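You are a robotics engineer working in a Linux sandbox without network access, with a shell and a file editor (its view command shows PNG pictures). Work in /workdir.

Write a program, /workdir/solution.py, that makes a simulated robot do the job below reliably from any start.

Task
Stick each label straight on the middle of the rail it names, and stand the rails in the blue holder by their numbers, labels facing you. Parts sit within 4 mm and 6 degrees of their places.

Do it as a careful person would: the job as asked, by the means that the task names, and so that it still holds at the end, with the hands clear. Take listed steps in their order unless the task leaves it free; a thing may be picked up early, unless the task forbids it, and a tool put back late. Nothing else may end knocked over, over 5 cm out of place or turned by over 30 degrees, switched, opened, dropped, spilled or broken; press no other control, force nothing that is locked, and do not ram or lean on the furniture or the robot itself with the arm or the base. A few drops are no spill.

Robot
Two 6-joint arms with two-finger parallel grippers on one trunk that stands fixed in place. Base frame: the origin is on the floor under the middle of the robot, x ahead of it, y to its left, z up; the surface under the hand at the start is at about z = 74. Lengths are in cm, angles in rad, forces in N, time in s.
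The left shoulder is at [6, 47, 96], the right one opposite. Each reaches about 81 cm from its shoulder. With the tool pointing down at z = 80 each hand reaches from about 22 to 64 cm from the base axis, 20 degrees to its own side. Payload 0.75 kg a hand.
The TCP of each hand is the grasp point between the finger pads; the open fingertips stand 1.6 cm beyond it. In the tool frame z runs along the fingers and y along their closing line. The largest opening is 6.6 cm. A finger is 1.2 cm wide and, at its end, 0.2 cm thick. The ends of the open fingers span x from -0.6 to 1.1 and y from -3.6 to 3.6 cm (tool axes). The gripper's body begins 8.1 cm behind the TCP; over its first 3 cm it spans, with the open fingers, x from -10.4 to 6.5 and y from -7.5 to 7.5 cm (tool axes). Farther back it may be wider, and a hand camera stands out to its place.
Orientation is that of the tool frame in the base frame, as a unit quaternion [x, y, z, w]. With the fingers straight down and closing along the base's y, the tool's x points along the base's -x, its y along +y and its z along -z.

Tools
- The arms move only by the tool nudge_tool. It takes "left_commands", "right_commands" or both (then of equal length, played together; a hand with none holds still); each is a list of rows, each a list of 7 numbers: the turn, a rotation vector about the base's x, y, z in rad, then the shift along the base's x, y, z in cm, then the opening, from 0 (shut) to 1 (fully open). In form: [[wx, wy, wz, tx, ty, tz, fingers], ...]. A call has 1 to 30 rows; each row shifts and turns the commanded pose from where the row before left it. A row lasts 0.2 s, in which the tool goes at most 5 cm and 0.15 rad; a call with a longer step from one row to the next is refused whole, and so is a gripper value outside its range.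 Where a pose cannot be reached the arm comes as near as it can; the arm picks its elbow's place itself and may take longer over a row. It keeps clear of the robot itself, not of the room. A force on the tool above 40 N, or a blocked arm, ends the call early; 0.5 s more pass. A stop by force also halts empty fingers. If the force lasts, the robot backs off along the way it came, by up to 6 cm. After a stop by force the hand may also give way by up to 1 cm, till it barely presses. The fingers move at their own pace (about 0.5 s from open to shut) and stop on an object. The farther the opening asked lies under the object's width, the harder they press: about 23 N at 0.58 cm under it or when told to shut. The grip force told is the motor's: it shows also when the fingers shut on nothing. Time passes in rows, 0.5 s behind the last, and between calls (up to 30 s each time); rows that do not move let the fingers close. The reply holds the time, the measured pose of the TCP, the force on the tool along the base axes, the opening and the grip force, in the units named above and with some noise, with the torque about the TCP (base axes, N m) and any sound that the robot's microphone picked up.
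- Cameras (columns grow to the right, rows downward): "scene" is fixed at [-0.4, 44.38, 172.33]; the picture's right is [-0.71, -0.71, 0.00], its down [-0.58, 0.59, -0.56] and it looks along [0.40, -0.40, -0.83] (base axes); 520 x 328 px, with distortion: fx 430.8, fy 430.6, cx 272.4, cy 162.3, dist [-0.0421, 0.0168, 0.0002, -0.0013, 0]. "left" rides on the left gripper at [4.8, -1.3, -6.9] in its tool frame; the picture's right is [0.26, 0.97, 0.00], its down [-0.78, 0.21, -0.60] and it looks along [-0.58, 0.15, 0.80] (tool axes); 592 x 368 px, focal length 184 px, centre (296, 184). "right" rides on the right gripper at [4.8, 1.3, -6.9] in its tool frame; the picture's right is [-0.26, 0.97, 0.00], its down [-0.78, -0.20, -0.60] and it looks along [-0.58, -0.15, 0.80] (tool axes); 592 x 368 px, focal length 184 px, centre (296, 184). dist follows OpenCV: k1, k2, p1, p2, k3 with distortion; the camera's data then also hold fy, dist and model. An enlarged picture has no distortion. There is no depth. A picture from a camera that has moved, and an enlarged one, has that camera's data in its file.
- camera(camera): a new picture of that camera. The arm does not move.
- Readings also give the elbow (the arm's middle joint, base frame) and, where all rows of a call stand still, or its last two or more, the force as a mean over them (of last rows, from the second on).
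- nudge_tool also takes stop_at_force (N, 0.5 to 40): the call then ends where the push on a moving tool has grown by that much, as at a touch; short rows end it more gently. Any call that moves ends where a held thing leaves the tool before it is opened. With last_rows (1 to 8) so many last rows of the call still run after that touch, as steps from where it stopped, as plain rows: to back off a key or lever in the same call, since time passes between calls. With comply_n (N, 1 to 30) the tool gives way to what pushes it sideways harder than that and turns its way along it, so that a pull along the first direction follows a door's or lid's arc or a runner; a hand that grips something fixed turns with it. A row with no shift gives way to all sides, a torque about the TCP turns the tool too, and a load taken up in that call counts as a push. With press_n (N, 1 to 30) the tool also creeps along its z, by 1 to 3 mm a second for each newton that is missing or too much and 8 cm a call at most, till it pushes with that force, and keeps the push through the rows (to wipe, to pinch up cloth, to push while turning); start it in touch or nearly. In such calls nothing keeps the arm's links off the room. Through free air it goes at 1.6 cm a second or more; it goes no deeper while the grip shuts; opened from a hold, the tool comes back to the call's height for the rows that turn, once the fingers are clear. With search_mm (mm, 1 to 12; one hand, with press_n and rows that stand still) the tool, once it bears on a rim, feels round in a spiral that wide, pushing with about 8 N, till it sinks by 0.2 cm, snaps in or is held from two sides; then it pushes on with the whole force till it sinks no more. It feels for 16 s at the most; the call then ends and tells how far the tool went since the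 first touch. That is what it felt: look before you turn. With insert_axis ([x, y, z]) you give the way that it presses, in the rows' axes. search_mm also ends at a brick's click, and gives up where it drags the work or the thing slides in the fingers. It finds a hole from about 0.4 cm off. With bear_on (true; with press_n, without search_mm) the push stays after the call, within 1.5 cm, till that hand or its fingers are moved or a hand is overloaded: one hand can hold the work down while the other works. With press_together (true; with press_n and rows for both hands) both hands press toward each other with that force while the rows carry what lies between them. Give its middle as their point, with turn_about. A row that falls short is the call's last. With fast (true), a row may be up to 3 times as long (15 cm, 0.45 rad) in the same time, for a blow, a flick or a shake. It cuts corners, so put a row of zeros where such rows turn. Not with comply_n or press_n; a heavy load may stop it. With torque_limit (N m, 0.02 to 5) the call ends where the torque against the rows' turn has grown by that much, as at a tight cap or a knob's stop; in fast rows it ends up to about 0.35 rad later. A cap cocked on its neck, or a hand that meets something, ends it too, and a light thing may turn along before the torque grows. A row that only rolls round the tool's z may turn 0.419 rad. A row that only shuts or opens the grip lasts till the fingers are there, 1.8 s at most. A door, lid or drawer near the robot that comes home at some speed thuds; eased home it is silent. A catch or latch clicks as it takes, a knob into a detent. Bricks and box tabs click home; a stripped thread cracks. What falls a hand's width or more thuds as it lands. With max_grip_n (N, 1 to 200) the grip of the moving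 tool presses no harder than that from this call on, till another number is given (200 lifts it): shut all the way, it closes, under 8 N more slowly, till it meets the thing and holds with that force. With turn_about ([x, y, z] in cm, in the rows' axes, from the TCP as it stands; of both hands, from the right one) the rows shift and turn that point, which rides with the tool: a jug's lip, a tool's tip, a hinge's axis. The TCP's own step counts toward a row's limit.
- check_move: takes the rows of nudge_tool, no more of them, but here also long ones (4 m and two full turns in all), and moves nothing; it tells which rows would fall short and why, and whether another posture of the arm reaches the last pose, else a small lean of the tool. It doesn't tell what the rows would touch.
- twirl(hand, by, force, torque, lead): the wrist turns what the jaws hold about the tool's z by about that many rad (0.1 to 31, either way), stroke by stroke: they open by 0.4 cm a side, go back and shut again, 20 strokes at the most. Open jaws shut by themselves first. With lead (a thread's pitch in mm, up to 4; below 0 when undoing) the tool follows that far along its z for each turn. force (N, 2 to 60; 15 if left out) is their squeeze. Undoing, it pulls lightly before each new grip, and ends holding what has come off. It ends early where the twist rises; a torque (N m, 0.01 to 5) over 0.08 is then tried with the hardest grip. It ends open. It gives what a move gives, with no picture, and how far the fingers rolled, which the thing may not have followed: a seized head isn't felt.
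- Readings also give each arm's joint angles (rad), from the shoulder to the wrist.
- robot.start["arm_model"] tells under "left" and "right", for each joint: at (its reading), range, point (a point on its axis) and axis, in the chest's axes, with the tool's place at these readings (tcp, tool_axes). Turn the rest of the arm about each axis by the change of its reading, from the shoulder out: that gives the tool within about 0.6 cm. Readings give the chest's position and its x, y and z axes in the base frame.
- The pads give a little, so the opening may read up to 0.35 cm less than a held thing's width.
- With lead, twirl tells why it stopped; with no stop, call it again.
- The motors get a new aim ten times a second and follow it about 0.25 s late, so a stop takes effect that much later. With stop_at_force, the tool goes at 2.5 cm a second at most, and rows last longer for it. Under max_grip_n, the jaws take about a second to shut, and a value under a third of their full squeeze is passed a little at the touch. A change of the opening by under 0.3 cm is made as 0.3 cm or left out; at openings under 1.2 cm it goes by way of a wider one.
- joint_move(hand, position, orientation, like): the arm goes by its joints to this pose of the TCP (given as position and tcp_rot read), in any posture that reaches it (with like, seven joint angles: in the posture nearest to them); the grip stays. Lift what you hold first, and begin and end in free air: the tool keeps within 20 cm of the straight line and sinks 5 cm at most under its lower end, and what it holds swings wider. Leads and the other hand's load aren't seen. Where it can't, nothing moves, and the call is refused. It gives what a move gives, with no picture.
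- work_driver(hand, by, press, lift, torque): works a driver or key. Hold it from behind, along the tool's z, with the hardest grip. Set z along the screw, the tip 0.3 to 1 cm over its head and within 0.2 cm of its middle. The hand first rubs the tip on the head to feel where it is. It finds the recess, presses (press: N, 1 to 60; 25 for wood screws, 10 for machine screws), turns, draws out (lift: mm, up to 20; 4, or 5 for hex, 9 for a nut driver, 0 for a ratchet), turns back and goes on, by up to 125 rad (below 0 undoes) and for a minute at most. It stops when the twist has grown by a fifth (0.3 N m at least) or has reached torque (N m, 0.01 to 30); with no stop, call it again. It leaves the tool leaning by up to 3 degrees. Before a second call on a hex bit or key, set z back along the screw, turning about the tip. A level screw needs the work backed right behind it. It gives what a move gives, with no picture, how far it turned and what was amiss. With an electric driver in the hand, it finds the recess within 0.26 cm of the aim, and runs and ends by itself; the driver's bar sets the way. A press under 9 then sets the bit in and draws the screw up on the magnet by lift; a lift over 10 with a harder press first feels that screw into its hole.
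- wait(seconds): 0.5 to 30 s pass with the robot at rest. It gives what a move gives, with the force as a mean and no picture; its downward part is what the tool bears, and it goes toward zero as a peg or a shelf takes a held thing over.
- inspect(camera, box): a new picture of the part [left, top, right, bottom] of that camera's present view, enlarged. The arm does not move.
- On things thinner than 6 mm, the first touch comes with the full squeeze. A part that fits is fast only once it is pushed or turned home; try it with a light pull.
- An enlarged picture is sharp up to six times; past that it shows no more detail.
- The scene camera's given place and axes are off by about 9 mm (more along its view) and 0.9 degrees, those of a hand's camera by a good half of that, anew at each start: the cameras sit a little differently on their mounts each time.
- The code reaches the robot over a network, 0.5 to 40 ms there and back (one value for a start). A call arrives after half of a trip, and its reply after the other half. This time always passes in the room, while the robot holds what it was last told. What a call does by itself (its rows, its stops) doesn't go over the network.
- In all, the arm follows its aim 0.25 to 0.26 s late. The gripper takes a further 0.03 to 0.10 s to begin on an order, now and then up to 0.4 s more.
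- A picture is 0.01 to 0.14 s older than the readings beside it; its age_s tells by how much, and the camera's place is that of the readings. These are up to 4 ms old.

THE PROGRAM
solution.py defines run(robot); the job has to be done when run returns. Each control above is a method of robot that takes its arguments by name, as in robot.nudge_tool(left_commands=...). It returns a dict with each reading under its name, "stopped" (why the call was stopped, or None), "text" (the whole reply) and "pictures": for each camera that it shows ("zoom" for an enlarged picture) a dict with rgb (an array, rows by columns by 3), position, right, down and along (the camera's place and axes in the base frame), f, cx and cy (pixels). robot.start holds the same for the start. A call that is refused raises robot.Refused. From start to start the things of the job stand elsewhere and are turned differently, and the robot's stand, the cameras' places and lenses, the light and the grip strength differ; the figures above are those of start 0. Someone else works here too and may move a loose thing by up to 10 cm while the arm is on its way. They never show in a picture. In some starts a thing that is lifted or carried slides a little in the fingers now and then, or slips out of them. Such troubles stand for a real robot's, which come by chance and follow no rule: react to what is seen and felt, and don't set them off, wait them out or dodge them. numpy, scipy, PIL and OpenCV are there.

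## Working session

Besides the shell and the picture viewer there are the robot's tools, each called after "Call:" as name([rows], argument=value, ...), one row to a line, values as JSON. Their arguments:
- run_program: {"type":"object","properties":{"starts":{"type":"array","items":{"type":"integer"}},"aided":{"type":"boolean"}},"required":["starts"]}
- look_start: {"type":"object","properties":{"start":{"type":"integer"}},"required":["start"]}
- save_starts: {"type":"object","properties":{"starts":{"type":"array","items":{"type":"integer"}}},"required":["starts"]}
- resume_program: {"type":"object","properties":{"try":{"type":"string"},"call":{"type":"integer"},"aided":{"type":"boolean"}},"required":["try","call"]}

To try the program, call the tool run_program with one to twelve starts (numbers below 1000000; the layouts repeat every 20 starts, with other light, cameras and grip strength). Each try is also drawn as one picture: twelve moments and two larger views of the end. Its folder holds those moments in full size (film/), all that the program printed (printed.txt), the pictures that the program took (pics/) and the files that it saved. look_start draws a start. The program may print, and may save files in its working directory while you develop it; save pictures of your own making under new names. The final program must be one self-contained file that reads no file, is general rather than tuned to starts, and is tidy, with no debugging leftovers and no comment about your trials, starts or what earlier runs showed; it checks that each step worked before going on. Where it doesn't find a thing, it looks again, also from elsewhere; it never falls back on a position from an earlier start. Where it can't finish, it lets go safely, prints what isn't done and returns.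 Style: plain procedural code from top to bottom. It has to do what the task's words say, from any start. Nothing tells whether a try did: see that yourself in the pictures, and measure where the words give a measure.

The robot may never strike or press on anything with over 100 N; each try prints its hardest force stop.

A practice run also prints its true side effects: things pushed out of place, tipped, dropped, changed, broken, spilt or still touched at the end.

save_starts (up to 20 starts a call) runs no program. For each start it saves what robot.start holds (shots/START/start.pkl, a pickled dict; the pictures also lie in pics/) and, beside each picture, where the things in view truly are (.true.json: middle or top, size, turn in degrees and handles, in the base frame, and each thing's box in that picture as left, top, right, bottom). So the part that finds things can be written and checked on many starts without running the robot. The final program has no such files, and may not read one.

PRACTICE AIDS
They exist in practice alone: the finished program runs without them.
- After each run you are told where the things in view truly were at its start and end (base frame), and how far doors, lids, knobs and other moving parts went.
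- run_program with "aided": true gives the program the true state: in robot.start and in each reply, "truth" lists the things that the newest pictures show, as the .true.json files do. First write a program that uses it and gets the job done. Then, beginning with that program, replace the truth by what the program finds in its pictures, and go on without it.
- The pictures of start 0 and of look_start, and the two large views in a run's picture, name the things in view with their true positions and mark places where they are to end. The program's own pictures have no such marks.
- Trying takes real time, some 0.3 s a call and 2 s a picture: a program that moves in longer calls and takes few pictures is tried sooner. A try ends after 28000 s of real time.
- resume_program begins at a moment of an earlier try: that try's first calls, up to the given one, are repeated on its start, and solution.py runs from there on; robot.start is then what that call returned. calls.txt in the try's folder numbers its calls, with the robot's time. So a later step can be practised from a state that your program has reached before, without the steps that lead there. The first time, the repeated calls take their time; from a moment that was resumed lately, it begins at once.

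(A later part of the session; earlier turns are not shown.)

```bash
cd /workdir && cat src/d_room.py src/e_survey.py src/dev.py exp_job.py
```

```text
# ---------------------------------------------------------------- keeping clear

# balls (x, y, z, radius) that fill a shut finger, the hand and a label held by its end
FINGER_BALLS = np.array([(0.05, 0.1, 1.4, 0.2), (0.7, 0.1, 1.4, 0.2), (-0.2, 0.3, 0.5, 0.3), (0.8, 0.35, 0.5, 0.35),
                         (-0.4, 0.5, -0.6, 0.45), (0.8, 0.6, -0.6, 0.55), (-0.7, 0.8, -2, 0.7), (0.9, 1, -2, 0.9),
                         (-1, 1.3, -4, 1.2), (1.5, 1.4, -4, 1.4), (-1.3, 1.6, -6.3, 1.6), (1.3, 1.6, -6.3, 1.6)])
HAND_BALLS = np.array([(x, y, -9.4, 1.7) for x in (-1, 1.2) for y in (-6.2, -3.7, -1.2, 1.2, 3.7, 6.2)]
                      + [(5.4, -1.3, -7.7, 1.6), (5.4, 1.3, -7.7, 1.6), (-8.6, 0, -11.9, 2.9), (-4.8, 0, -13, 2.4),
                         (0, 0, -12.5, 3.2), (0, 0, -16, 3.6), (0, 0, -20, 3.8)])
LABEL_BALLS = np.array([(x, 0, z, 0.6) for x in (-1.2, 0.4, 2) for z in (2.6, 4.4, 6.2)])
CLUTTER_TOP = 101.0
WRIST_BEND = 0.25       # the wrist is kept this far from straight, where the robot can't steer it
EASY_RANGE = np.array([[-2.97, -1.73, 0.6, -2.97, WRIST_BEND, -2.97], [2.97, 1.15, 2.86, 2.97, 2.14, 2.97]])


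def map_table(views):
    """From several pictures: how far each cell is from the table's rim, and from unknown things on it."""
    plans = np.array([from_above(view, 0, ()) for view in views])
    green = cv2.morphologyEx(np.uint8((plans == KINDS.index("table")).any(0)), cv2.MORPH_OPEN, np.ones((5, 5)))
    _, parts, sizes, _ = cv2.connectedComponentsWithStats(green)
    top = np.zeros_like(green)
    cv2.fillConvexPoly(top, cv2.convexHull(cv2.findNonZero(np.uint8(parts == 1 + sizes[1:, 4].argmax()))), 1)
    clutter = top * (1 - green) * (plans != KINDS.index("unseen")).any(0)
    clutter = cv2.morphologyEx(clutter, cv2.MORPH_OPEN, np.ones((9, 9)))
    S["to rim"], S["to clutter"] = (cv2.distanceTransform(m, cv2.DIST_L2, 5) * CELL for m in (top, 1 - clutter))


def on_map(name, points):
    cells = np.clip(np.rint((points[:, :2] - GRID[0, 0]) / CELL).astype(int), 0, np.array(GRID.shape[1::-1]) - 1)
    return S[name][cells[:, 1], cells[:, 0]]


def rail_balls(name, T):
    end = RAIL_LENGTH[name] / 2 - 0.7
    middles = apply(T, [(x, y, 0) for x in (-2.05, 0, 2.05) for y in np.linspace(-end, end, int(end) + 2)])
    return np.c_[middles, np.full(len(middles), 0.9)]


def room(but=()):
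    """The boxes to keep clear of, stacked for room_around."""
    frames, halves = zip(*boxes(but))
    return inv(np.array(frames)), np.array(halves)


def room_around(balls, obstacles):
    """How near the balls come to each of the boxes, and to the unknown things."""
    frames, halves = obstacles
    points = balls[:, :3]
    out = np.abs(points @ frames[:, :3, :3].transpose(0, 2, 1) + frames[:, None, :3, 3]) - halves[:, None]
    to_boxes = norm(np.maximum(out, 0), axis=2) + np.minimum(out.max(2), 0)
    to_clutter = np.maximum(on_map("to clutter", points), points[:, 2] - CLUTTER_TOP)
    return (np.vstack([to_boxes, to_clutter]) - balls[:, 3]).min(1)


def clearance(hand, q, obstacles, opening, load=None):
    """How near the arm, and the balls that it carries, come to each obstacle, to the arm itself and to the
    table, which the fingers' ends may touch."""
    q = q + joint_errors(hand, q)
    T, shoulder = forward(hand, q), SHOULDER[hand]
    finger = FINGER_BALLS + (0, opening / 2, 0, 0)
    tool = np.vstack([finger, finger * (1, -1, 1, 1), HAND_BALLS] + ([] if load is None else [load]))
    tool[:, :3] = apply(T, tool[:, :3])
    elbow = apply(shift(*shoulder) @ about_z(q[0]) @ about_y(q[1] + ELBOW_BEND), (0, 0, UPPER_ARM))
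    forearm = np.c_[np.linspace(elbow, apply(T, (0, 0, -HAND)), 6), np.full(6, 3.6)]
    trunk = np.vstack([np.c_[np.linspace(shoulder, elbow, 7)[:6], [4.5, 4, 3.5, 3, 3, 3]], (*shoulder[:2], 87, 7)])
    to_self = norm(tool[:, None, :3] - trunk[:, :3], axis=2) - tool[:, 3:] - trunk[:, 3]
    body = tool[2 * len(finger):2 * len(finger) + len(HAND_BALLS)]
    lowest = min((body[:, 2] - body[:, 3]).min(), (tool[:, 2] - tool[:, 3]).min() + 1)
    return np.r_[room_around(np.vstack([tool, forearm]), obstacles), to_self.min(), lowest - value("table")[0]]


def reach(hand, T):
    """Joint readings for a pose at which the arm works well; None if there are none."""
    q = joints_for(hand, T)
    return q if q is not None and (q > EASY_RANGE[0]).all() and (q < EASY_RANGE[1]).all() else None


def passable(hand, poses, obstacles, opening, least, load=None, step=2.5):
    """Whether the arm can go straight through the poses with more than the least clearance."""
    if any(reach(hand, T) is None for T in poses):
        return False
    path = line(hand, [poses[0], *poses], step)
    return bool(path) and all(q[4] > WRIST_BEND and clearance(hand, q, obstacles, opening, load).min() > least
                              for q in path)


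def held_by(hand):
    return [name for name, where in S["where"].items() if where == hand]


def route(hand, goal, margin):
    """A joint path to a pose that keeps clear of everything, rising over things where needed."""
    held = held_by(hand)
    load = rail_balls(held[0], in_hand()) if held else LABEL_BALLS if S["label in hand"] and hand == "right" else None
    obstacles, opening = room(held), max(gap(hand), S["grip"][hand] * FULL_GAP)
    start, end = joints(hand), joints_for(hand, goal)
    if end is None:
        return None
    ends = [(forward(hand, q), clearance(hand, q, obstacles, opening, load)) for q in (start, end)]

    def clear(path):
        for q in path:
            T = forward(hand, q)
            needed = np.minimum(*[near - 0.3 + 0.1 * norm(T[:3, 3] - E[:3, 3]) for E, near in ends]).clip(max=margin)
            if q[4] < min(WRIST_BEND, start[4] - 0.05) or (clearance(hand, q, obstacles, opening, load) < needed).any():
                return False
        return True

    def by_joints(*stops):
        return [q for a, b in zip(stops, stops[1:])
                for q in np.linspace(a, b, int(np.abs((b - a) * (50, 50, 40, 20, 25, 12)).max() / 2.5) + 2)[1:]]

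    here = tool_pose(hand)
    rises = sorted(((a, b) for a in (0, 4, 8, 14, 20) for b in (0, 4, 8, 14, 20)), key=sum)
    for a, b in rises if held else ():
        path = line(hand, [here, shift(z=a) @ here, shift(z=b) @ goal, goal], 2.5)
        if path and clear(path):
            return path
    for a, b in rises:
        up, down = line(hand, [here, shift(z=a) @ here]), line(hand, [shift(z=b) @ goal] * 2 + [goal])
        if up and down and clear(path := up + by_joints(up[-1], down[0]) + down):
            return path
    chance = np.random.default_rng(0)
    for _ in range(300):
        stops = [q + chance.normal((0, -0.3, -0.1, 0, 0.2, 0), (0.2, 0.2, 0.2, 0.3, 0.3, 0.3)) for q in (start, end)]
        stops = np.clip(stops, JOINT_RANGE[0] + 0.1, JOINT_RANGE[1] - 0.1)
        if clear(stops) and clear(path := by_joints(start, *stops, end)):
            return path
    return None


def travel(hand, goal, within=0.4, margin=2.0):
    path = route(hand, goal, margin)
    if path is None:
        raise Trouble(f"the {hand} arm finds no free way")
    if not follow(hand, path, 2.6 if held_by(hand) else 4.5):
        raise Trouble(f"the {hand} arm was stopped on its way")
    settle(hand, path[-1], within)


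# ---------------------------------------------------------------- looking round

# TCP (y toward the arm's own side), heading toward the middle, pitch and roll in degrees
LOOKOUTS = [((32, 15, 106), 20, 92, 0), ((36, 10, 104), 0, 92, -90), ((38, 33, 104), 0, 88, -90),
            ((40, 25, 104), 15, 75, 0), ((32, 47, 106), 0, 92, 0)]
MORE_LOOKOUTS = [((40, 55, 104), 0, 80, -90), ((34, 8, 100), 60, 85, 0), ((34, 25, 100), 0, 108, 0),
                 ((42, 40, 105), 10, 68, 0), ((42, 10, 104), 25, 72, 0), ((34, 30, 100), 30, 95, 90)]
FINGER_BOX = (148, 92, 444, 276)
THINGS = ("holder", "dispenser", *RAIL_LENGTH)
PRINT = np.array([(x, y, 0) for y in np.arange(1.0, 2.9, 0.1) for x in np.arange(-1.85, 1.9, 0.1)])
NUMERALS = {1: [[(0.15, 0.72), (0.52, 0.92), (0.52, 0.08)], [(0.12, 0.08), (0.92, 0.08)]],
            2: [[(0.14, 0.72), (0.27, 0.9), (0.7, 0.9), (0.84, 0.7), (0.66, 0.48), (0.14, 0.08), (0.9, 0.08)]],
            3: [[(0.14, 0.75), (0.3, 0.92), (0.7, 0.92), (0.83, 0.72), (0.6, 0.53), (0.38, 0.53), (0.7, 0.5),
                 (0.86, 0.28), (0.7, 0.08), (0.28, 0.08), (0.1, 0.25)]],
            4: [[(0.7, 0.02), (0.7, 0.93), (0.1, 0.29), (0.98, 0.29)]]}


def lookout(hand, where, heading, pitch, roll):
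    side = 1 if hand == "left" else -1
    return shift(where[0], side * where[1], where[2]) @ pointing(-side * rad(heading), rad(pitch), -side * rad(roll))


def park(hand):
    travel(hand, lookout(hand, *LOOKOUTS[-1]), 1.5)


def take_turn(hand):
    """The arms work one at a time: the other one waits over its own side."""
    if S.get("working") not in (hand, None):
        park(S["working"])
    S["working"] = hand


def scan(view, names):
    """Measure the named things in a picture, the known ones first; returns those that it shows."""
    return [name for name in sorted(names, key=lambda n: n not in S["where"]) if find(view, name)]


def survey():
    """Find everything, and learn on the way how the arms and cameras really sit."""
    for hand in HANDS:
        park(hand)
    views = []
    for lookouts in (LOOKOUTS, MORE_LOOKOUTS):
        for hand in ("right", "left"):
            for k, stand in enumerate(lookouts):
                if lookouts is MORE_LOOKOUTS and len(S["where"]) == len(THINGS):
                    break
                take_turn(hand)
                travel(hand, lookout(hand, *stand), 1.5)
                if k < 4:
                    set_grip(hand, (3.5, FULL_GAP)[k % 2])
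                    measure_fingers(look(hand, FINGER_BOX))
                    set_grip(hand, FULL_GAP)
                views.append(look(hand))
                scan(views[-1], THINGS)
    missing = [name for name in THINGS if name not in S["where"]]
    if "holder" in missing or "dispenser" in missing:
        raise Trouble("can't find the " + " or the ".join(missing))
    map_table(views)


def viewpoints(hand, point, distance):
    """Free poses from which the camera looks down at a point, the best first."""
    radial, obstacles = yaw_of(point - SHOULDER[hand]), room()
    load = LABEL_BALLS if S["label in hand"] and hand == "right" else None
    for pitch in (95, 80, 65):
        for heading, roll in ((0, 0), (0, 90), (0, -90), (45, 0), (-45, 0), (45, 90), (-45, -90)):
            T = shift(*point) @ pointing(radial + rad(heading), rad(pitch), rad(roll)) @ shift(z=-distance)
            if passable(hand, [T], obstacles, FULL_GAP, 3, load):
                yield T


def search(name, hands):
    """Look for a thing that isn't where it was: from over its last place, then from all the lookouts."""
    last = place(name)[:3, 3] if name in S["index"] else np.array([35.0, 0, 75])
    stands = [(hand, T) for hand in hands for T in list(viewpoints(hand, last, 24))[:2]]
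    stands += [(hand, lookout(hand, *stand)) for hand in hands for stand in LOOKOUTS + MORE_LOOKOUTS]
    for hand, T in stands:
        take_turn(hand)
        travel(hand, T, 1.5)
        view = look(hand)
        if discover(view, name):
            scan(view, [other for other, where in S["where"].items() if where == "table" and other != name])
            return
        if name in S["on rail"] and is_standing(view, name):
            S["where"][name] = "holder"
            return
    raise Trouble(f"can't find the {name}")


def doubt(name, by=0.5):
    """Allow for a thing having shifted a little."""
    i = S["index"][name]
    S["P"][i, i] += np.diag(np.square((by, by, by / 12)))


def sight(view, name):
    """Measure a thing afresh; True if the picture fixes its place well."""
    doubt(name)
    hand = view["hand"]
    if not find(view, name):
        return False
    _, H = sensitivity(lambda x: inv(camera_pose(view, x)) @ place(name, x), [hand, hand + " camera", name], S["x"])
    return np.diag(H @ S["P"] @ H.T)[:2].max() < 0.15 ** 2


def best_match(cost):
    """The one-to-one pairing of rows with columns that costs least."""
    return min(permutations(range(len(cost))), key=lambda p: sum(row[k] for row, k in zip(cost, p)))


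def label_patch(view, T, area):
    """The tones in a part of the label that lies at T."""
    x, y = np.meshgrid(np.linspace(*area[:2], 24), np.linspace(*area[2:], 32))
    return tones(sample(view["light"], pixels(view, apply(inv(camera_pose(view)) @ T, np.dstack([x, y, 0 * x])))))


def shades(view, points):
    """The lightness at points given in the camera's axes, and which of them are in sight."""
    uv = pixels(view, points)
    return sample(np.log(view["light"].mean(2)), uv), sample(view["hidden"], uv, 1) == 0


def copy_print(view, T):
    """The print on the upper part of the label that lies at T."""
    spread = np.diag(np.square((0.2, 0.2, 0.02, 0.005, 0.005, 0.01)))
    seen = fit_edges(view, LABEL_MODEL, inv(camera_pose(view)) @ T, spread, (3, 2, 2), view["hidden"])["pose"]
    return shades(view, apply(seen, [PRINT]))[0][0]


def match_print(view, name, T, tilts=(0,)):
    """Find the upper end of a label that lies near T, and may rise behind that end.  Returns its
    x, y, turn and tilt from there, or None if it isn't seen."""
    end, across, back = inv(camera_pose(view)) @ T @ shift(y=3), PRINT[:, 0], PRINT[:, 1] - 3
    guesses = np.array(list(product(np.arange(-1, 1.1, 0.2), np.arange(-1.6, 1.7, 0.2), (-0.08, 0, 0.08), tilts)))
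    steps = np.array(list(product((0, -1, 1), repeat=4))) * (0.1, 0.1, 0.04, 0.08 * (len(tilts) > 1))
    for k in range(14):
        x, y, yaw, tilt = guesses.T[..., None]
        c, s, along = np.cos(yaw), np.sin(yaw), back * np.cos(tilt)
        got, seen = shades(view, apply(end, np.dstack([x + c * across - s * along, y + s * across + c * along,
                                                       -back * np.sin(tilt)])))
        share = seen.mean(1, keepdims=True) + 1e-6
        a, b = ((v - (v * seen).mean(1, keepdims=True) / share) * seen for v in (got, S["print"][name]))
        likeness = (a * b).sum(1) / np.maximum(norm(a, axis=1), 0.25 * norm(b, axis=1) + 1e-6) / (norm(b, axis=1) + 1e-6)
        likeness *= np.minimum(share[:, 0] / 0.35, 1)
        best = guesses[likeness.argmax()]
        guesses = np.maximum(best + steps * 0.8 ** k, (-9, -9, -9, 0))
    say("match", name, best[:2].round(2), np.degrees(best[2:]).round(1), likeness.max().round(2))  # DEV
    return best if likeness.max() > 0.75 else None


def read_labels(views):
    """Which rail each label names, by its swatch, and which number it bears."""
    numerals = []
    for strokes in NUMERALS.values():
        canvas = np.zeros((32, 24), np.uint8)
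        cv2.polylines(canvas, [np.int32(np.multiply(s, (24, 32))) for s in strokes], False, 255, 4)
        numerals.append(cv2.GaussianBlur(np.float32(canvas), (0, 0), 1.5).ravel())
    colour_cost, number_cost, prints = np.zeros((4, 4)), np.zeros((4, 4)), []
    for k in range(4):
        T = place("dispenser") @ label_slot(k)
        clear = [view for view in views if (kinds_at(view, apply(
            inv(camera_pose(view)) @ T, [rectangle(-2, 2, 1, 3)])) != KINDS.index("unseen")).all()]
        if not clear:
            return False
        prints.append(np.mean([copy_print(view, T) for view in clear], axis=0))
        for view in clear:
            paper = np.median(label_patch(view, T, (-1.9, -1.7, -2.5, 2.5)), axis=(0, 1))
            swatch = np.median(label_patch(view, T, (0.3, 1.4, 1.4, 2.4)), axis=(0, 1)) - paper
            colour_cost[k] += [norm((swatch + COLOURS["white"][0] - COLOURS[name][0]) * (1, 2, 2))
                               for name in RAIL_LENGTH]
            ink = -label_patch(view, T, (-1.62, -0.3, 1.1, 2.78))[..., 0].ravel()
            number_cost[k] -= np.corrcoef(ink, numerals)[0, 1:]
    names = [list(RAIL_LENGTH)[k] for k in best_match(colour_cost)]
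    S["on liner"], S["print"] = {name: label_slot(k) for k, name in enumerate(names)}, dict(zip(names, prints))
    S["number"] = {name: k + 1 for name, k in zip(names, best_match(number_cost))}
    say(colour_cost.round(1).tolist(), number_cost.round(1).tolist(), S["number"])  # DEV
    return True


def study_labels():
    """Look closely at the labels from several sides, which also trues up the right arm."""
    take_turn("right")
    views = []
    for heading, pitch, roll, distance in ((0, 95, 0, 14), (35, 70, 0, 14), (-35, 75, 90, 14), (10, 75, 90, 9),
                                           (-35, 75, 0, 14), (0, 85, 0, 20), (0, 85, -90, 18), (0, 70, 0, 20)):
        T = place("dispenser") @ pointing(rad(90 + heading), rad(pitch), rad(roll)) @ shift(-2, 0, -distance)
        if passable("right", [T], room(), FULL_GAP, 2):
            travel("right", T, 1.0)
            before, view = place("dispenser"), look("right")
            if not find(view, "dispenser"):
                search("dispenser", ["right"])
            views = views + [view] if norm(difference(before, place("dispenser"))[:2]) < 1.5 else []
            if len(views) >= 3 and read_labels(views):
                return
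    if not read_labels(views):
        raise Trouble("can't read the labels")


# ---- development helpers
import pickle
np.set_printoptions(precision=3,suppress=True,linewidth=170)
VIEWS={}; NOTES=[]; DEV=dict(n=0,tag='',save=True)
def log_view(v):
    DEV['n']+=1; v['name']=n=f"{DEV['n']:03d}{DEV['tag']}"; v['x']=S['x'].copy(); v['index']=dict(S['index']); VIEWS[n]=v
    if DEV['n']>30:
        for k in list(VIEWS)[:-3]: VIEWS[k].pop('light',0); VIEWS[k].pop('kinds',0)
def note(v,model,fit,names,ok):
    what=[n for n in names if n not in HANDS and 'camera' not in n and n!='table'] or ['fingers']
    NOTES.append(f"{v.get('name')} {'+'.join(what)} {'ok' if ok else 'NO'} {fit['count']} {fit['share']:.2f}")
    v.setdefault('marks',[]).append((pixels(v,apply(fit['pose'],model[:,:3])),fit['good'],fit['seen'],ok))
def drawn(v):
    im=v['rgb'][...,::-1].copy()
    for uv,good,seen,ok in v.get('marks',[]):
        for j,u in enumerate(uv):
            col=((0,255,0) if ok else (0,255,255)) if good[j] else (0,0,255) if seen[j] else (255,0,0)
            if np.abs(u).max()<3000: cv2.circle(im,tuple(int(x) for x in u*16),10,col,-1,cv2.LINE_AA,4)
    return im
def proj(pic,P):
    d=np.atleast_2d(P)-pic['position']; z=d@pic['along']
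    return np.stack([pic['f']*(d@pic['right'])/z+pic['cx'],pic['f']*(d@pic['down'])/z+pic['cy']],-1)
def zoom_scene(n,P,half=28):
    u,v=proj(DEV.get('scene') or S['robot'].start['pictures']['scene'],P)[0]; r=S['robot'].inspect(camera='scene',box=[int(b) for b in [max(0,u-half*1.58),max(0,v-half),min(520,u+half*1.58),min(328,v+half)]])
    cv2.imwrite(n+'.png',r['pictures']['zoom']['rgb'][...,::-1]); return r
def truth(name,r=None):
    for t in (r or S['robot'].wait(seconds=.5)).get('truth',[]):
        if t['name']==name: return t
def dump():
    pickle.dump({k:v for k,v in S.items() if k not in('robot','views')},open('state.pkl','wb'))
    pickle.dump({n:{k:a for k,a in v.items() if k not in('light','kinds','marks')} for n,v in VIEWS.items()},open('views.pkl','wb'))
    for n,v in VIEWS.items(): cv2.imwrite(n+'.jpg',drawn(v),[cv2.IMWRITE_JPEG_QUALITY,92])
    open('notes.txt','w').write('\n'.join(NOTES)+'\n')
def say(*a): print(f"[{S['reading']['time']:.0f}s #{DEV['n']}]",*a,file=open('log.txt','a'))
def show(n,h='right'):
    r=S['reading']; say(n,tool_pose(h)[:3,3].round(2),r[h+'_ft_force'],'gap',r[h+'_finger_gap'],r[h+'_grip_force'],r['stopped'] or '',{k:v for k,v in r.items() if 'sound' in k or 'short' in k or 'heard' in k} or '')
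def tell(name):
    t=truth(name); say('  truth',name,t and (t['centre'],t['yaw'],t['tilt'],t['foot_top_z']))
def both(n,h='right'):
    if not DEV.get('zoom'): return
    r=S['robot'].inspect(camera=h,box=[196,90,376,202]); k=DEV['z']=DEV.get('z',0)+1
    cv2.imwrite(f'z{k:02d}.png',r['pictures']['zoom']['rgb'][...,::-1]); zoom_scene(f'z{k:02d}s',apply(tool_pose(h),TIP),20); say('zoom',k,n)
def label_truth(name):
    r=S['robot'].wait(seconds=.5); t=truth(name+' rail label',r); b=truth(name+' rail',r)
    if t and b:
        B=shift(*b['centre'])@about_z(rad(b['yaw'])); say('   TRUE label on rail',apply(inv(B),t['centre']).round(2),t['yaw']-b['yaw'],t['tilt'],t['foot_top_z'],'rail',b['centre'],b['yaw'])
def restore(robot,path):
    S.clear(); S.update(pickle.load(open(f'/workdir/runs/{path}/state.pkl','rb'))); S['robot']=robot; S['reading']=robot.wait(seconds=.5)
    DEV['scene']=robot.camera(camera='scene')['pictures']['scene']
def rail_error(name):
    r=S['robot'].wait(seconds=.5); b=truth(name+' rail',r); t=truth(name+' rail label',r)
    if not (b and t): return ''
    B=inv(place(name)); return 'rail true-est',apply(B,b['centre'])[:2].round(2).tolist(),b['centre'][:2],'label',(apply(B,t['centre'])-apply(B,b['centre'])).round(2).tolist()
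def mishap(name):
    say('  reading',S['reading']['stopped'],[S['reading'][h+'_finger_gap'] for h in HANDS])
    DEV['m']=DEV.get('m',0)+1; r=S['robot'].inspect(camera='scene',box=[100,60,480,300]); cv2.imwrite(f"m{DEV['m']}.png",r['pictures']['zoom']['rgb'][...,::-1]); say('  truth',truth(name+' rail',r) and [truth(name+' rail',r)[k] for k in('centre','yaw','tilt')])
def depth_truth(name):
    t=truth(name+' rail label')
    if t: say('depth',(3-(apply(inv(tool_pose('right')),t['centre'])-TIP)[2]).round(2),(apply(inv(tool_pose('right')),t['centre'])-TIP)[:2].round(2))
def restore_at(robot,path,k,table,labelled):
    restore(robot,path); v=pickle.load(open(f'/workdir/runs/{path}/views.pkl','rb'))[f'{k:03d}']; S['x'][:len(v['x'])]=v['x']
    for n in table: S['where'][n]='table'
    S['on rail']={n:ON_FACE for n in labelled}; S['lost']=set(); S['working']='right'
    for h in HANDS: S['grip'][h]=gap(h)/FULL_GAP; S['lead'][h]=np.zeros(6)
def end_truth(name,T):
    t=truth(name+' rail label')
    if t: say('lifted',t['tilt'],(t['foot_top_z'][1]-apply(tool_pose('right'),TIP-(0,gap('right')/2,0))[2]).round(2),apply(inv(T),t['centre'])[1].round(1))
job=run
def run(robot):
    try: job(robot)
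    finally: dump()
```

```bash
cd /workdir && cat src/f_plan.py src/g_rails.py
```

```text
# ---------------------------------------------------------------- planning

UP = shift(z=5)
ENOUGH = 0.5        # the least clearance of a planned move that the cameras guide

# Moves with a label.  Each row: opening, pitch in degrees, and the y and z of the fingertip on its glue side.
OVER_RAIL = [(0, 60, -4, 9), (0, 50, 0.3, 5.4), (0, 50, 0.1, 4)]
PEELING_UP = (0, 50, -0.7, 3.4)
LAID_HEIGHT = 1.3
CURLING = [(0, 68, -1.86, 1.4), (0, 85, -1.5, 1.6)]
OPENING = [(0, 85, -1.25, 1.6), (1.25, 85, -1.87, 1.55)]


def laying(z):
    """The row that keeps the held label's far edge at its place while the fingertips sink to z."""
    return 0, 50, 0.022 * z ** 3 - 2.1, z


def spreading(opening):
    """The rows that open the fingers over the curled label, and the row in which the front one touches it."""
    z = 0.34 * opening + 0.15
    y = 0.66 * z - 2.6
    return [(2.0, 95, -1.7, 1.55), (opening, 102, -1.65, 1.5), (opening, 110, y + 0.15, z + 0.4)], (opening, 110, y, z)


def at_label(T, opening, pitch, y, z):
    """The tool at a label whose frame is T, with the fingers closing across the paper."""
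    return T @ shift(0, y, z) @ pointing(np.pi / 2, rad(pitch), np.pi / 2) @ shift(*((0, opening / 2, 0) - TIP))


def in_steps(rows):
    """The move from the first row through the others, in steps so small that the arm keeps to it."""
    steps = []
    for a, b in zip(rows, rows[1:]):
        count = int(max(np.abs(np.subtract(b, a)) / (0.41, 6.1, 0.31, 0.31))) + 1
        steps += [(0.4 * round(opening / 0.4), *rest) for opening, *rest in np.linspace(a, b, count + 1)[1:]]
    return steps


def picking(pitch, missed=0):
    """The way in under a label's free end, up along the arc that this end describes, and off the liner."""
    c, s = np.cos(rad(pitch)), np.sin(rad(pitch))
    wide = min(max(2.8, 0.4 * round(1.55 / c / 0.4)), 6.4)
    under = min(0.55 + 0.15 * min(missed, 2), wide * c - 0.5)
    ends = [(-3.6, 0)] + [(-0.6 - np.sqrt(2.3 ** 2 - z * z), z) for z in np.linspace(0, 1.58, 4)]
    arc = [(y + under * c, z - under * s) for y, z in ends]
    return ([(wide, pitch, -3.6, 4.5)] + [(wide, pitch, *point) for point in arc] + [(1.2, pitch, *arc[-1])],
            [(0, pitch, y, z) for y, z in ((-0.85, 2.6), (-0.5, 3.5), (0.3, 5), (0, 9))])


def plan_pick(name):
    """The pitch at which the rail's label can be taken; None if there is none."""
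    T, obstacles, short = place("dispenser") @ S["on liner"][name], room(), {}
    for least, pitch in product((0.1, -0.7, -1.5), (65, 60, 70, 55, 75, 50, 45, 80)):
        way_in, peeling = ([at_label(T, *row) for row in part] for part in picking(pitch))
        if (pitch not in short and passable("right", way_in[:-1], obstacles, picking(pitch)[0][0][0], least)
                and passable("right", way_in[-2:] + peeling, obstacles, 0, least)):
            short[pitch] = shortfall("right", [shift(x=-0.3) @ G for G in way_in])
            if short[pitch] == 0:
                break
    say("short", short)  # DEV
    return min(short, key=short.get, default=None)


def can_label(name, T):
    poses = [at_label(T @ ON_FACE, *row) for row in OVER_RAIL[1:2] + [laying(LAID_HEIGHT), CURLING[-1], spreading(4)[1]]]
    return passable("right", poses, room([name]), 2.0, ENOUGH, step=4)


def grasp_pose(along, pitch):
    """The tool in a rail's frame, across its width and leaning toward its lower end."""
    return shift(0, along, 0.45 * abs(np.cos(rad(pitch))) - 0.55) @ pointing(-np.pi / 2, rad(pitch)) @ shift(*-TIP)


def raising(name, T, twist, drag):
    """Poses of a rail that is tipped up over its lower end, turned by twist and lifted.  With drag,
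    that end trails along the table toward the hand."""
    hinge = shift(0, -RAIL_LENGTH[name] / 2, -RAIL_THICKNESS / 2)
    return [shift(z=0.25 * min(a / 20, 1) + max(a - 70, 0) / 10) @ T @ hinge
            @ shift(y=drag * RAIL_LENGTH[name] * (1 - np.cos(rad(a)))) @ about_z(twist * (a / 90) ** (1 + drag))
            @ about_x(rad(a)) @ inv(hinge) for a in range(0, 91, 10)]


def over_pocket(name, height):
    """An upright rail with its lower end this high over the holder's top."""
    return shift(z=HOLDER_HEIGHT - POCKET_FLOOR + height) @ standing(name)


def way_to_holder(name, upright):
    """From upright on the table to over the pocket, coming in from the front."""
    over = over_pocket(name, 2.0)
    return [shift(z=over[2, 3] - upright[2, 3]) @ upright, over @ shift(z=4), over]


def end_grasps(name):
    """The hands and grasps with which the rail can be put in its pocket."""
    found, obstacles = [], room([name])
    for hand, pitch in product(("right", "left"), (65, 55, 75, 85)):
        G = grasp_pose(RAIL_LENGTH[name] / 2 - 2.6, pitch)
        seated = standing(name) @ G
        if passable(hand, [over_pocket(name, 2.0) @ G, seated, seated @ shift(z=-4)], obstacles, 6.2, 0.1):
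            found.append((hand, G))
    return found


def plan_standing(name, T, grasps):
    """Hand, grasp, twist and drag that take a rail lying at T to its pocket; None if there are none."""
    obstacles, total = room([name]), wrap(value("holder")[2] - yaw_of(T[:2, 0]))
    for hand, G in grasps:
        if not passable(hand, [UP @ T @ G, T @ G], obstacles, FULL_GAP, ENOUGH):
            continue
        load = rail_balls(name, inv(G))
        for drag, twist in product((0, 0.5, 1), (total, total / 2)):
            poses = raising(name, T, twist, drag)
            if passable(hand, [R @ G for R in poses + way_to_holder(name, poses[-1])], obstacles, RAIL_WIDTH, 0.4, load, 4):
                return hand, G, twist, drag
    return None


CARRY_GRASPS = [about_z(half_turn) @ grasp_pose(along, pitch)
                for along, pitch in sorted(product((0, 2.5, -2.5, 4, -4), (90, 75, 105, 60, 120)),
                                           key=lambda g: g[0] ** 2 + abs(g[1] - 90) / 3) for half_turn in (0, np.pi)]


def lifting(name, T, hand, G, obstacles, least):
    """Poses in which a hand lifts a rail from T, drawing it out first if need be; None if it can't."""
    if not passable(hand, [UP @ T @ G, T @ G], obstacles, FULL_GAP, least, step=5):
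        return None
    least = min(0.2, room_around(rail_balls(name, T), obstacles).min() - 0.15)
    for out in (0, 2.5, -2.5, 5, -5, 10, -10):
        poses = [UP @ T] if out == 0 else [T @ shift(z=0.6), T @ shift(0, out, 0.6), UP @ T @ shift(y=out)]
        if passable(hand, [R @ G for R in [T] + poses], obstacles, RAIL_WIDTH, least, rail_balls(name, inv(G))):
            return poses
    return None


def ways_to_lift(name, T):
    """All the hands and grasps that lift a rail from T, the roomy ones first."""
    obstacles, found = room([name]), {}
    for least, k, hand in product((0.85, 0.2), range(len(CARRY_GRASPS)), HANDS):
        if (hand, k) not in found and not (hand == "right" and S["label in hand"]):
            if poses := lifting(name, T, hand, CARRY_GRASPS[k], obstacles, least):
                found[hand, k] = poses
    return [(hand, CARRY_GRASPS[k], poses) for (hand, k), poses in found.items()]


def free_places(name):
    """Places on the table with room round the rail, the roomy ones before the holder first."""
    obstacles, found, handy = room([name]), [], place("holder") @ shift(y=-15)
    for x, y, yaw in product(range(22, 60, 2), range(-54, 40, 3), rad(range(0, 180, 15))):
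        T = shift(x, y, value("table")[0] + RAIL_THICKNESS / 2) @ about_z(yaw)
        balls = np.vstack([rail_balls(name, T), rail_balls(name, UP @ T)])
        space = min(room_around(balls, obstacles).min(), on_map("to rim", balls).min() - 1)
        if space > 1.2:
            found.append((norm(T[:2, 3] - handy[:2, 3]) / 7 - min(space, 3.5), T))
    return [T @ about_z(half_turn) for _, T in sorted(found, key=lambda f: f[0]) for half_turn in (0, np.pi)]


def directions(name, T):
    """The frames that a rail at T may be given: a bare rail has no top end yet."""
    return [T] if name in S["on rail"] else [T, T @ about_z(np.pi)]


def plan_carry(name, suits, tries=None):
    """Hand, grasp, lift and goal of the next carry that brings a rail to a place that suits, of which
    only so many are tried; None if there is none."""
    obstacles, places, goals = room([name]), free_places(name), []
    ways = ways_to_lift(name, place(name))
    nudge = shift(0.6, 0.6) @ about_z(0.05)

    def way_to(goal, ways):
        return next(((hand, G, poses, T) for hand, G, poses in ways for T in directions(name, goal)
                     if passable(hand, [UP @ T @ G, T @ G], obstacles, FULL_GAP, 0.85, step=5)), None)

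    for T in places[:tries] if ways else ():
        if all(suits(T @ N) for N in (np.eye(4), nudge, inv(nudge))):
            goals.append(T)
            if plan := way_to(T, ways):
                return plan
            if len(goals) == 25:
                break
    halfway = (plan for T in places if (plan := way_to(T, ways)))
    for plan in islice(halfway, 0, 600 if goals else 0, 7):
        onward = ways_to_lift(name, plan[3])
        if any(way_to(goal, onward) for goal in goals):
            return plan
    return None


# ---------------------------------------------------------------- handling the rails

def check_place(hand, name, planned):
    """Measure a thing that the hand is about to work on; it has to be where the plan has it."""
    here = tool_pose(hand)
    seen = sight(look(hand), name)
    if not seen:
        slide(hand, shift(z=3) @ here, within=None)
        search(name, [hand] + [other for other in HANDS if other != hand])
    off = difference(planned, place(name))
    say("check", name, off[[0, 1, 5]].round(2), seen)  # DEV
    if S["where"][name] != "table" or norm(off[:2]) > 1.5 or norm(off[3:]) > 0.12:
        raise Trouble(f"the {name} is not where it was")
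    if not seen:
        take_turn(hand)
        travel(hand, here, 0.15)


def check_grip(hand, name):
    if abs(gap(hand) - RAIL_WIDTH) > 0.35:
        if S["where"][name] == hand:
            set_place(name, pose(name))
        S["lost"].add(name)
        raise Trouble(f"the {name} rail is not in the fingers")


def sight_held(hand, name, box=None):
    """Measure how the rail lies in the hand; returns the picture with the rail masked, or None."""
    check_grip(hand, name)
    view = look(hand, box)
    for scale, share in ((1, 0.86), (4, 0.75), (1, 0.6)):
        add_unknown("slip", value("slip") * (0, 1, 1, 1, 0, 0), (0.05, 0.25 * scale, 0.15 * scale, 0.04 * scale, 0.01, 0.01))
        if measure(view, in_sight(view, name, pose(name), model_of(name)), lambda x: inv(mount(hand, x)) @ in_hand(x),
                   ["slip", hand + " camera"], view["hidden"], least=(40, share)):
            cover(view, view["hidden"], apply(inv(mount(hand)) @ in_hand(), corners(shape(name)[0][1])), 2)
            say("slip", value("slip").round(2))  # DEV
            return view
    say("held rail not measured")  # DEV
    return None


def take(hand, name, G):
    """Grip a lying rail across its width."""
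    planned = place(name)
    take_turn(hand)
    set_grip(hand, FULL_GAP)
    travel(hand, UP @ planned @ G)
    check_place(hand, name, planned)
    slide(hand, shift(z=2.4) @ place(name) @ G, within=0.15)
    check_place(hand, name, place(name))
    if not creep(hand, place(name) @ G):
        raise Trouble(f"the fingers met something at the {name} rail")
    set_grip(hand, 0)
    show("shut", hand)  # DEV
    check_grip(hand, name)
    S["where"][name], S["grasp"], S["way"] = hand, G, [place(name)]
    add_unknown("slip", np.zeros(6), np.zeros(6))


def put_down(hand, name, T):
    """Lay the held rail at T, from over it, and let go."""
    sight_held(hand, name)
    slide(hand, shift(z=1.2) @ T @ inv(in_hand()), within=0.25)
    slide(hand, shift(z=0.05) @ T @ inv(in_hand()), step=1.0, within=None)
    check_grip(hand, name)
    set_place(name, pose(name))
    set_grip(hand, FULL_GAP)
    slide(hand, UP @ tool_pose(hand), within=None)
    check_place(hand, name, place(name))


def carry(name, hand, G, lift, goal):
    planned = place(name)
    take(hand, name, G)
    S["way"] += [place(name) @ inv(planned) @ T for T in lift]
    slide(hand, *[T @ G for T in S["way"][1:]], step=2.0, within=None)
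    sight_held(hand, name)
    travel(hand, UP @ goal @ G)
    put_down(hand, name, goal)


def depth_in_pocket(hand, name):
    """Measure the held rail and the holder: how far the rail's lower end is under the holder's top."""
    view = sight_held(hand, name, FINGER_BOX)
    if view is None:
        raise Trouble(f"can't see how the {name} rail lies in the hand")
    refine(view, "holder")
    say("end", apply(inv(over_pocket(name, 0) @ shift(y=-RAIL_LENGTH[name] / 2)) @ pose(name), (0, -RAIL_LENGTH[name] / 2, 0)).round(2), S["reading"][hand + "_ft_force"])  # DEV
    return over_pocket(name, 0)[2, 3] - pose(name)[2, 3]


def insert(hand, name):
    """Line the rail up over its pocket and lower it; where it catches on the rim, lift it and try
    again a little aside."""
    for x, z in ((0, 0), (0, 0), (0, 1), (0, -1), (1, 0), (-1, 0), (1, 1), (-1, -1), (1, -1), (-1, 1)):
        aside = shift(0.45 * x, 0, 0.4 * z)
        for height in (1.2, 0.7):
            slide(hand, over_pocket(name, height) @ aside @ inv(in_hand()), step=1.0, within=0.12 * height)
            depth_in_pocket(hand, name)
        for height in (0.45, 0.2, -0.05):
            slide(hand, over_pocket(name, height) @ aside @ inv(in_hand()), within=None)
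        for depth in (0.9, 2.4, HOLDER_HEIGHT - POCKET_FLOOR):
            slide(hand, over_pocket(name, -depth) @ aside @ inv(in_hand()), step=1.0, within=None)
            if depth_in_pocket(hand, name) < 0.7 * depth - 0.15:
                break
        else:
            return
    raise Trouble(f"the {name} rail won't go into its pocket")


def stand(name, hand, G, twist, drag):
    """Take a rail by its top end, raise it and lower it into its pocket."""
    take(hand, name, G)
    poses = raising(name, place(name), twist, drag)
    S["way"] = poses + way_to_holder(name, poses[-1])
    slide(hand, *[T @ G for T in poses[1:]], step=2.0, within=None)
    depth_in_pocket(hand, name)
    slide(hand, *[T @ inv(in_hand()) for T in way_to_holder(name, poses[-1])], step=2.0, within=None)
    depth_in_pocket(hand, name)
    insert(hand, name)
    set_grip(hand, 6.3)
    S["where"][name] = "holder"
    slide(hand, tool_pose(hand) @ shift(z=-4), within=None)
    if not is_standing(look(hand), name):
        S["lost"].add(name)
        raise Trouble(f"the {name} rail doesn't stand in its pocket")
```

```bash
cd /workdir && cat src/h_labels.py src/i_job.py; cat off.py lg2.sh sm4.py an18.py
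```

```text
# ---------------------------------------------------------------- handling the labels

TOLERANCE = (0.4, 0.4, rad(6))      # of a label's place: across, along and in its turn
SLIDING_TILT = rad(7)               # a label that lies flatter than this has begun to stick
HOVERING_TILT = rad(11)
LOOSE_TILT = rad(9)
TILT_PER_CM = rad(20)               # how its tilt follows the height of the fingertips


def lead_label(T, rows, within=None, touching=False):
    """Go through rows of a move with a label, which lies or is to lie at T."""
    for row in rows:
        if not slide("right", at_label(T, *row), within=within, opening=row[0], touching=touching) and not touching:
            raise Trouble("the fingers met something at the label")


def label_frame(off):
    """The frame of a label whose upper end is off its goal by x, y and a turn."""
    return shift(off[0], off[1] + 3) @ about_z(off[2]) @ shift(y=-3)


def errors(T):
    return np.array([T[0, 3], T[1, 3], yaw_of(T[:2, 0])])


def pick_label(name):
    """Get a fingertip under the label's free end, pinch it and peel it off the dispenser."""
    take_turn("right")
    pitch, planned, slot = plan_pick(name), place("dispenser"), S["on liner"][name]
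    if pitch is None:
        raise Trouble(f"can't get at the {name} label")
    way_in, peeling = picking(pitch, S["missed"].get(name, 0))
    say("pick", name, pitch)  # DEV
    set_grip("right", way_in[0][0])
    travel("right", at_label(planned @ slot, *way_in[0]))
    check_place("right", "dispenser", planned)
    lead_label(place("dispenser") @ slot, way_in[1:2], 0.12)
    check_place("right", "dispenser", place("dispenser"))
    T = place("dispenser") @ slot
    lead_label(T, in_steps(way_in[1:]))
    end_truth(name, T)  # DEV
    off = match_print(look("right"), name, T, (0, 0.2, 0.4))
    if off is not None and off[3] > LOOSE_TILT:         # off the liner, it lies too flat to be pinched
        lead_label(T, in_steps([way_in[-1], np.add(way_in[-1], (0, 0, 0.5, 1.1))]))
        end_truth(name, T)  # DEV
    set_grip("right", 0)
    slide("right", *[at_label(T, *row) for row in peeling], within=None)
    view = look("right")
    depth_truth(name)  # DEV
    sight(view, "dispenser")
    off = match_print(view, name, place("dispenser") @ slot)
    if off is not None:
        S["on liner"][name], S["missed"][name] = slot @ label_frame(off), S["missed"].get(name, 0) + 1
        raise Trouble(f"the {name} label stayed on the dispenser")
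    del S["on liner"][name]
    S["label in hand"] = name


def sight_label(name, tilts=(0,)):
    """Measure a rail and the label on it; returns the label's frame on the rail's face and how
    steeply it rises behind its upper end, or None twice."""
    view = look("right")
    bare = dict(view, hidden=view["hidden"].copy())
    cover(bare, bare["hidden"], apply(inv(camera_pose(view)) @ place(name) @ ON_FACE, corners((2.3, 3.5, 0))))
    off = match_print(view, name, place(name) @ ON_FACE, tilts) if sight(bare, name) else None
    view["marks"] = bare.get("marks", [])  # DEV
    say("tip", apply(inv(place(name) @ ON_FACE) @ tool_pose("right"), TIP - (0, gap("right") / 2, 0)).round(2), rail_error(name))  # DEV
    return (None, None) if off is None else (label_frame(off), off[3])


def lay_label(name):
    """Lower the held label step by step.  While only its far edge touches it still slides, and is steered
    to the rail's middle; if it takes hold off the middle, it is peeled up again.  Returns the frame that
    the moves refer to."""
    aim, z, lower = shift(y=0.5), 3.5, 3.3
    for attempt in range(36):
        lead_label(place(name) @ ON_FACE @ aim, in_steps([laying(z), laying(lower)]))
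        seen, tilt = sight_label(name, (0.05, 0.25, 0.45, 0.65))
        tool = inv(place(name) @ ON_FACE) @ tool_pose("right")
        z, laid = apply(tool, TIP)[2], lower == LAID_HEIGHT
        if seen is None:
            lower = z - 0.3
        else:
            x, y, yaw = errors(inv(seen) @ tool @ inv(at_label(np.eye(4), *laying(z))))
            worst = norm(errors(seen) / TOLERANCE)
            if not laid:
                aim = shift(x, y) @ about_z(yaw)
            if tilt > SLIDING_TILT and not laid:
                ready = tilt < HOVERING_TILT + rad(2) and worst < 0.3 + attempt / 80
                lower = z - min((tilt - (rad(3) if ready else HOVERING_TILT)) / TILT_PER_CM, 0.5)
            elif worst < 0.55 + attempt / 100:
                lower = LAID_HEIGHT
            else:
                say("peel")  # DEV
                lead_label(place(name) @ ON_FACE @ seen @ aim, in_steps([laying(z), PEELING_UP]))
                z, lower, laid = 3.2, 3.0, False
        if laid:
            break
        lower = max(lower, LAID_HEIGHT)
    say("aim", errors(aim).round(2))  # DEV
    return aim, laying(z)


def bend_label(name, aim, rows):
    """Go through rows with a label that has taken hold, following the rail if it is drawn along."""
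    for pair in zip(rows, rows[1:]):
        lead_label(place(name) @ ON_FACE @ aim, in_steps(pair))
        sight_label(name, (0, 0.1))


def press(G):
    """From just over a pose in which the right hand touches, go down till the push is felt."""
    free = S["reading"]["right_ft_force"][2]
    for z in (0.25, 0.05, -0.1, -0.25, -0.4):
        slide("right", shift(z=z) @ G, within=None, touching=True)
        if S["reading"]["stopped"] or (z < 0 and S["reading"]["right_ft_force"][2] > free + 6):
            break
    say("dab", z, free, S["reading"]["right_ft_force"][2])  # DEV


def stick_label(name):
    """Lay the held label on its rail, pin it with the front finger and draw the other one off its glue."""
    planned = place(name)
    take_turn("right")
    travel("right", at_label(planned @ ON_FACE, *OVER_RAIL[0]))
    check_place("right", name, planned)
    lead_label(place(name) @ ON_FACE, OVER_RAIL[1:2], 0.15)
    check_place("right", name, place(name))
    lead_label(place(name) @ ON_FACE, OVER_RAIL[2:])
    aim, last = lay_label(name)
    bend_label(name, aim, [last, *CURLING])
    lead_label(place(name) @ ON_FACE @ aim, OPENING[:1])
    set_grip("right", OPENING[1][0])
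    S["label in hand"], S["on rail"][name] = None, ON_FACE
    opening = np.clip(0.4 * round((3.5 - aim[1, 3]) / 0.4), 2.4, 4.0)
    rows, pinning = spreading(opening)
    bend_label(name, aim, [OPENING[1], *rows])
    press(at_label(place(name) @ ON_FACE @ aim, *pinning))
    slide("right", shift(z=-0.1) @ tool_pose("right") @ shift(y=opening / 2 - 3.2), opening=6.4, within=None, touching=True)
    show("off"); sight_label(name, (0, 0.1))  # DEV
    slide("right", shift(z=2.5) @ tool_pose("right"), within=None)


def press_label(name):
    """Dab the label down all over, and measure where it sits."""
    sight_label(name)
    T = place(name) @ ON_FACE
    lead_label(T, [(1.2, 90, -0.6, 2)])
    for opening, x in ((1.2, 0), (2.8, 0), (4.8, 1.1), (4.8, -1.1)):
        lead_label(T @ shift(x), [(opening, 90, -opening / 2, z) for z in (1.0, 0.6)])
        press(at_label(T @ shift(x), opening, 90, -opening / 2, 0))
        slide("right", shift(z=1.2) @ tool_pose("right"), within=None)
    lead_label(T, [(FULL_GAP, 90, -FULL_GAP / 2, 4)])
    seen, _ = sight_label(name)
    if seen is not None:
        S["on rail"][name] = ON_FACE @ seen
        say("LABEL", name, errors(seen).round(2))  # DEV
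    label_truth(name)  # DEV


# ---------------------------------------------------------------- the job

def advance(name):
    """Take the next step with a rail: carry it to a place that suits, label it, or stand it."""
    if name not in S["where"] or name in S["lost"]:
        search(name, ["right", "left"])
        return S["lost"].discard(name)
    grasps = end_grasps(name)

    def can_stand(T):
        return plan_standing(name, T, grasps)

    def labels(T):
        return can_label(name, T)

    def suits_both(T):
        return labels(T) and can_stand(T)

    needs = [(can_stand, None)] if name in S["on rail"] else [(suits_both, 800), (labels, None)]
    for suits, tries in needs:
        T = next((T for T in directions(name, place(name)) if suits(T)), None)
        if T is None:
            if plan := plan_carry(name, suits, tries):
                say("carry", name, plan[0], plan[3][:2, 3].round(0))  # DEV
                return carry(name, *plan)
        elif name in S["on rail"]:
            return stand(name, *can_stand(T))
        else:
            value(name)[2] = yaw_of(T[:2, 0])
            if S["label in hand"] != name:
                pick_label(name)
            stick_label(name)
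            return press_label(name)
    raise Trouble(f"no way to handle the {name} rail where it lies")


def put_back(hand, name):
    """Take a held rail back the way it came and let go of it."""
    check_grip(hand, name)
    nearest = 1 + np.argmin([norm(difference(pose(name), T) * (1, 1, 1, 15, 15, 15)) for T in S["way"][1:]])
    travel(hand, S["way"][nearest] @ inv(in_hand()))
    slide(hand, *[T @ inv(in_hand()) for T in S["way"][nearest:0:-1]], step=2.0, within=None)
    put_down(hand, name, S["way"][0])


def recover():
    """After a setback: lay down what is held, and get the working hand up and free."""
    hand = S.get("working", "right")
    try:
        for name in held_by(hand):
            put_back(hand, name)
    except Trouble as trouble:
        print("Setback:", trouble)
    if not held_by(hand):
        if not (hand == "right" and S["label in hand"]) and gap(hand) > 1:
            set_grip(hand, min(gap(hand) + 1, FULL_GAP))
        path = line(hand, [tool_pose(hand), shift(z=3) @ tool_pose(hand)])
        if path:
            follow(hand, path)


def work():
    """Do the rails one by one, the short ones first, so that no finger works beside a taller one."""
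    setbacks = dict.fromkeys(RAIL_LENGTH, 0)
    for _ in range(80):
        todo = [name for name in RAIL_LENGTH if S["where"].get(name) != "holder" or name in S["lost"]]
        name = S["label in hand"] or min(todo, key=lambda n: setbacks[n] // 3, default=None)
        if name is None or setbacks[name] == 9:
            return
        try:
            advance(name)
        except Trouble as trouble:
            if sum(setbacks.values()) > 8: return  # DEV
            say("SETBACK", trouble); mishap(name)  # DEV
            setbacks[name] += 1
            recover()


def run(robot):
    begin(robot)
    try:
        survey()
        study_labels()
        work()
        for hand in HANDS:
            park(hand)
    except (Trouble, robot.Refused) as trouble:
        print("Stopped:", trouble)
    for name in RAIL_LENGTH:
        if name not in S["on rail"]:
            print(f"Not done: the {name} rail has no label.")
        elif (abs(errors(S["on rail"][name])) > TOLERANCE).any():
            print(f"Not done: the label is not true on the middle of the {name} rail.")
        if S["where"].get(name) != "holder" or name in S["lost"]:
            print(f"Not done: the {name} rail is not in the holder.")
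import glob,sys,pickle,time
exec(''.join(open(f).read() for f in sorted(glob.glob('/workdir/src/[a-z]_*.py'))+['/workdir/src/dev.py']))
def load(run):
    S.clear(); S.update(pickle.load(open(f'/workdir/runs/{run}/state.pkl','rb')))
    V=pickle.load(open(f'/workdir/runs/{run}/views.pkl','rb'))
    for k,v in V.items(): v['light']=cv2.GaussianBlur(v['rgb'].astype(np.float32),(0,0),.7)+12; v['name']=k
    return V
def montage(ims,cols,scale=1,out='v/m1.png'):
    ims=[cv2.resize(i,None,fx=scale,fy=scale,interpolation=cv2.INTER_AREA) for i in ims]; h=max(i.shape[0] for i in ims); w=max(i.shape[1] for i in ims)
    M=np.zeros((h*((len(ims)+cols-1)//cols),w*cols,3),np.uint8)
    for k,i in enumerate(ims): M[k//cols*h:k//cols*h+i.shape[0],k%cols*w:k%cols*w+i.shape[1]]=i
    cv2.imwrite(out,M)
PAL=np.array([(60,160,60),(30,50,110),(255,255,255),(0,160,255),(130,130,130),(255,60,0),(200,0,200),(0,0,0)],np.uint8)
bash lg.sh runs/$1 | awk -F'[# ]' -v a=$2 -v b=$3 '/^#/ && ($2>=a && $2<=b)' | sed 's/| dab [-0-9. ]*//g; s/match //' | cut -c1-${4:-150}
import sys,re,glob
for pat in sys.argv[1:]:
  for d in sorted(glob.glob(f'runs/{pat}*')):
    try: L=open(d+'/log.txt').read().split('\n')
    except: continue
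    stage=None; print(d[5:],open(d+'/printed.txt').read().count('Not done'))
    for l in L:
        if not l: continue
        t,r=l.split(']',1); r=r.strip(); k=t.split('#')[1]; v=[float(x) for x in re.findall(r'-?\d+\.?\d*',r)]
        if r.startswith('pick'): seq=[' #'+k,r[5:8]+r[-2:]]; stage='pick'; n=0
        if r.startswith('lifted'): seq.append(f'{v[0]:.0f}/{v[1]:.1f}')
        if r.startswith('depth'): seq.append(f'd{v[0]:.1f}/{v[2]:.1f}')
        if r.startswith('match') and stage=='pick' and len(seq)==3: seq.append(f't{v[3]:.0f}'+('?' if v[4]<.75 else ''))
        if r.startswith('match'):
            m=v; n+=1
            if stage=='go': seq.append(f'{100*m[1]:.0f}'+('?' if m[4]<.75 else ''))
        if r.startswith('peel'): seq.append('peel')
        if r.startswith('aim'): stage='go'; seq.append(f'n{n-1} a{v[1]:.1f} |{100*m[1]:.0f}'); pin=True
        if r.startswith('dab') and stage=='go' and pin: seq.append(f'F{v[2]-v[1]:.0f}'); pin=False
        if r.startswith('LABEL'): print(' '.join(seq),'=>',*v); stage=None
        if r.startswith('SETBACK'): print('   #'+k,r)
        if r.startswith('held rail not'): print(f'   #{k} unmeasured')
    if stage: print(' '.join(seq))
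from an16 import *
from multiprocessing import Pool
import off; off.shortfall=lambda *a:0; off.say=lambda *a:0
def sim(n,perturb=0):
    loadsv(20+n%20); log=[]; extra=[]; t0=time.time(); im0=None
    rng=np.random.default_rng(n)
    if n>=20:
        for name in RAIL_LENGTH:
            v=value(name).copy()
            for _ in range(100):
                a=rng.uniform(0,6.3); r=rng.uniform(3,10); value(name)[:]=v+[r*np.cos(a),r*np.sin(a),rng.uniform(-.5,.5)]
                b=rail_balls(name,place(name))
                if room_around(b,room([name])).min()>.7 and on_map('to rim',b).min()>1: break
            else: value(name)[:]=v
    x0=S['x'].copy(); todo=list(RAIL_LENGTH); fails=0
    log.append(str([plan_pick(k) for k in S['on liner']]))
    while todo and fails<len(todo):
        name=todo[0]; gs=end_grasps(name); s=name[:3]+':'
        both=lambda T: can_label(name,T) and plan_standing(name,T,gs)
        lab=lambda T: can_label(name,T); st=lambda T: plan_standing(name,T,gs); labelled=name in S['on rail']
        for k in range(6):
            if labelled:
                if p:=st(place(name)): s+='*'+p[0][0]+str(p[3]); S['where'][name]='holder'; todo.pop(0); fails=0; break
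                p=plan_carry(name,st,None)
            else:
                Ts=directions(name,place(name))
                T=next((T for T in Ts if both(T)),None); p=None
                if T is None and not (p:=plan_carry(name,both,800)): T=next((T for T in Ts if lab(T)),None)
                if T is not None: set_place(name,T); labelled=True; S['on rail'][name]=ON_FACE; s+='#'; continue
                p=p or plan_carry(name,lab)
            if not p: s+='NONE'; todo.append(todo.pop(0)); fails+=1; break
            s+=p[0][0].upper()+('d' if len(p[2])>1 else ''); set_place(name,p[3]); extra.append((name,p[3]))
        log.append(s)
    S['x'][:len(x0)]=x0; S['where']={k:'table' for k in S['where']}
    im=plan_img(extra); cv2.putText(im,str(n),(5,20),0,.7,(0,255,255),2)
    return f"{n} {' '.join(log)} {'FAILED' if todo else ''} {time.time()-t0:.0f}s",im
if __name__=='__main__':
    cv2.setNumThreads(0)
    with Pool() as p: R=p.map(sim,range(int(sys.argv[1]),int(sys.argv[2])),1)
    for s,_ in R: print(s)
    montage([r[1] for r in R],4,.75)
```

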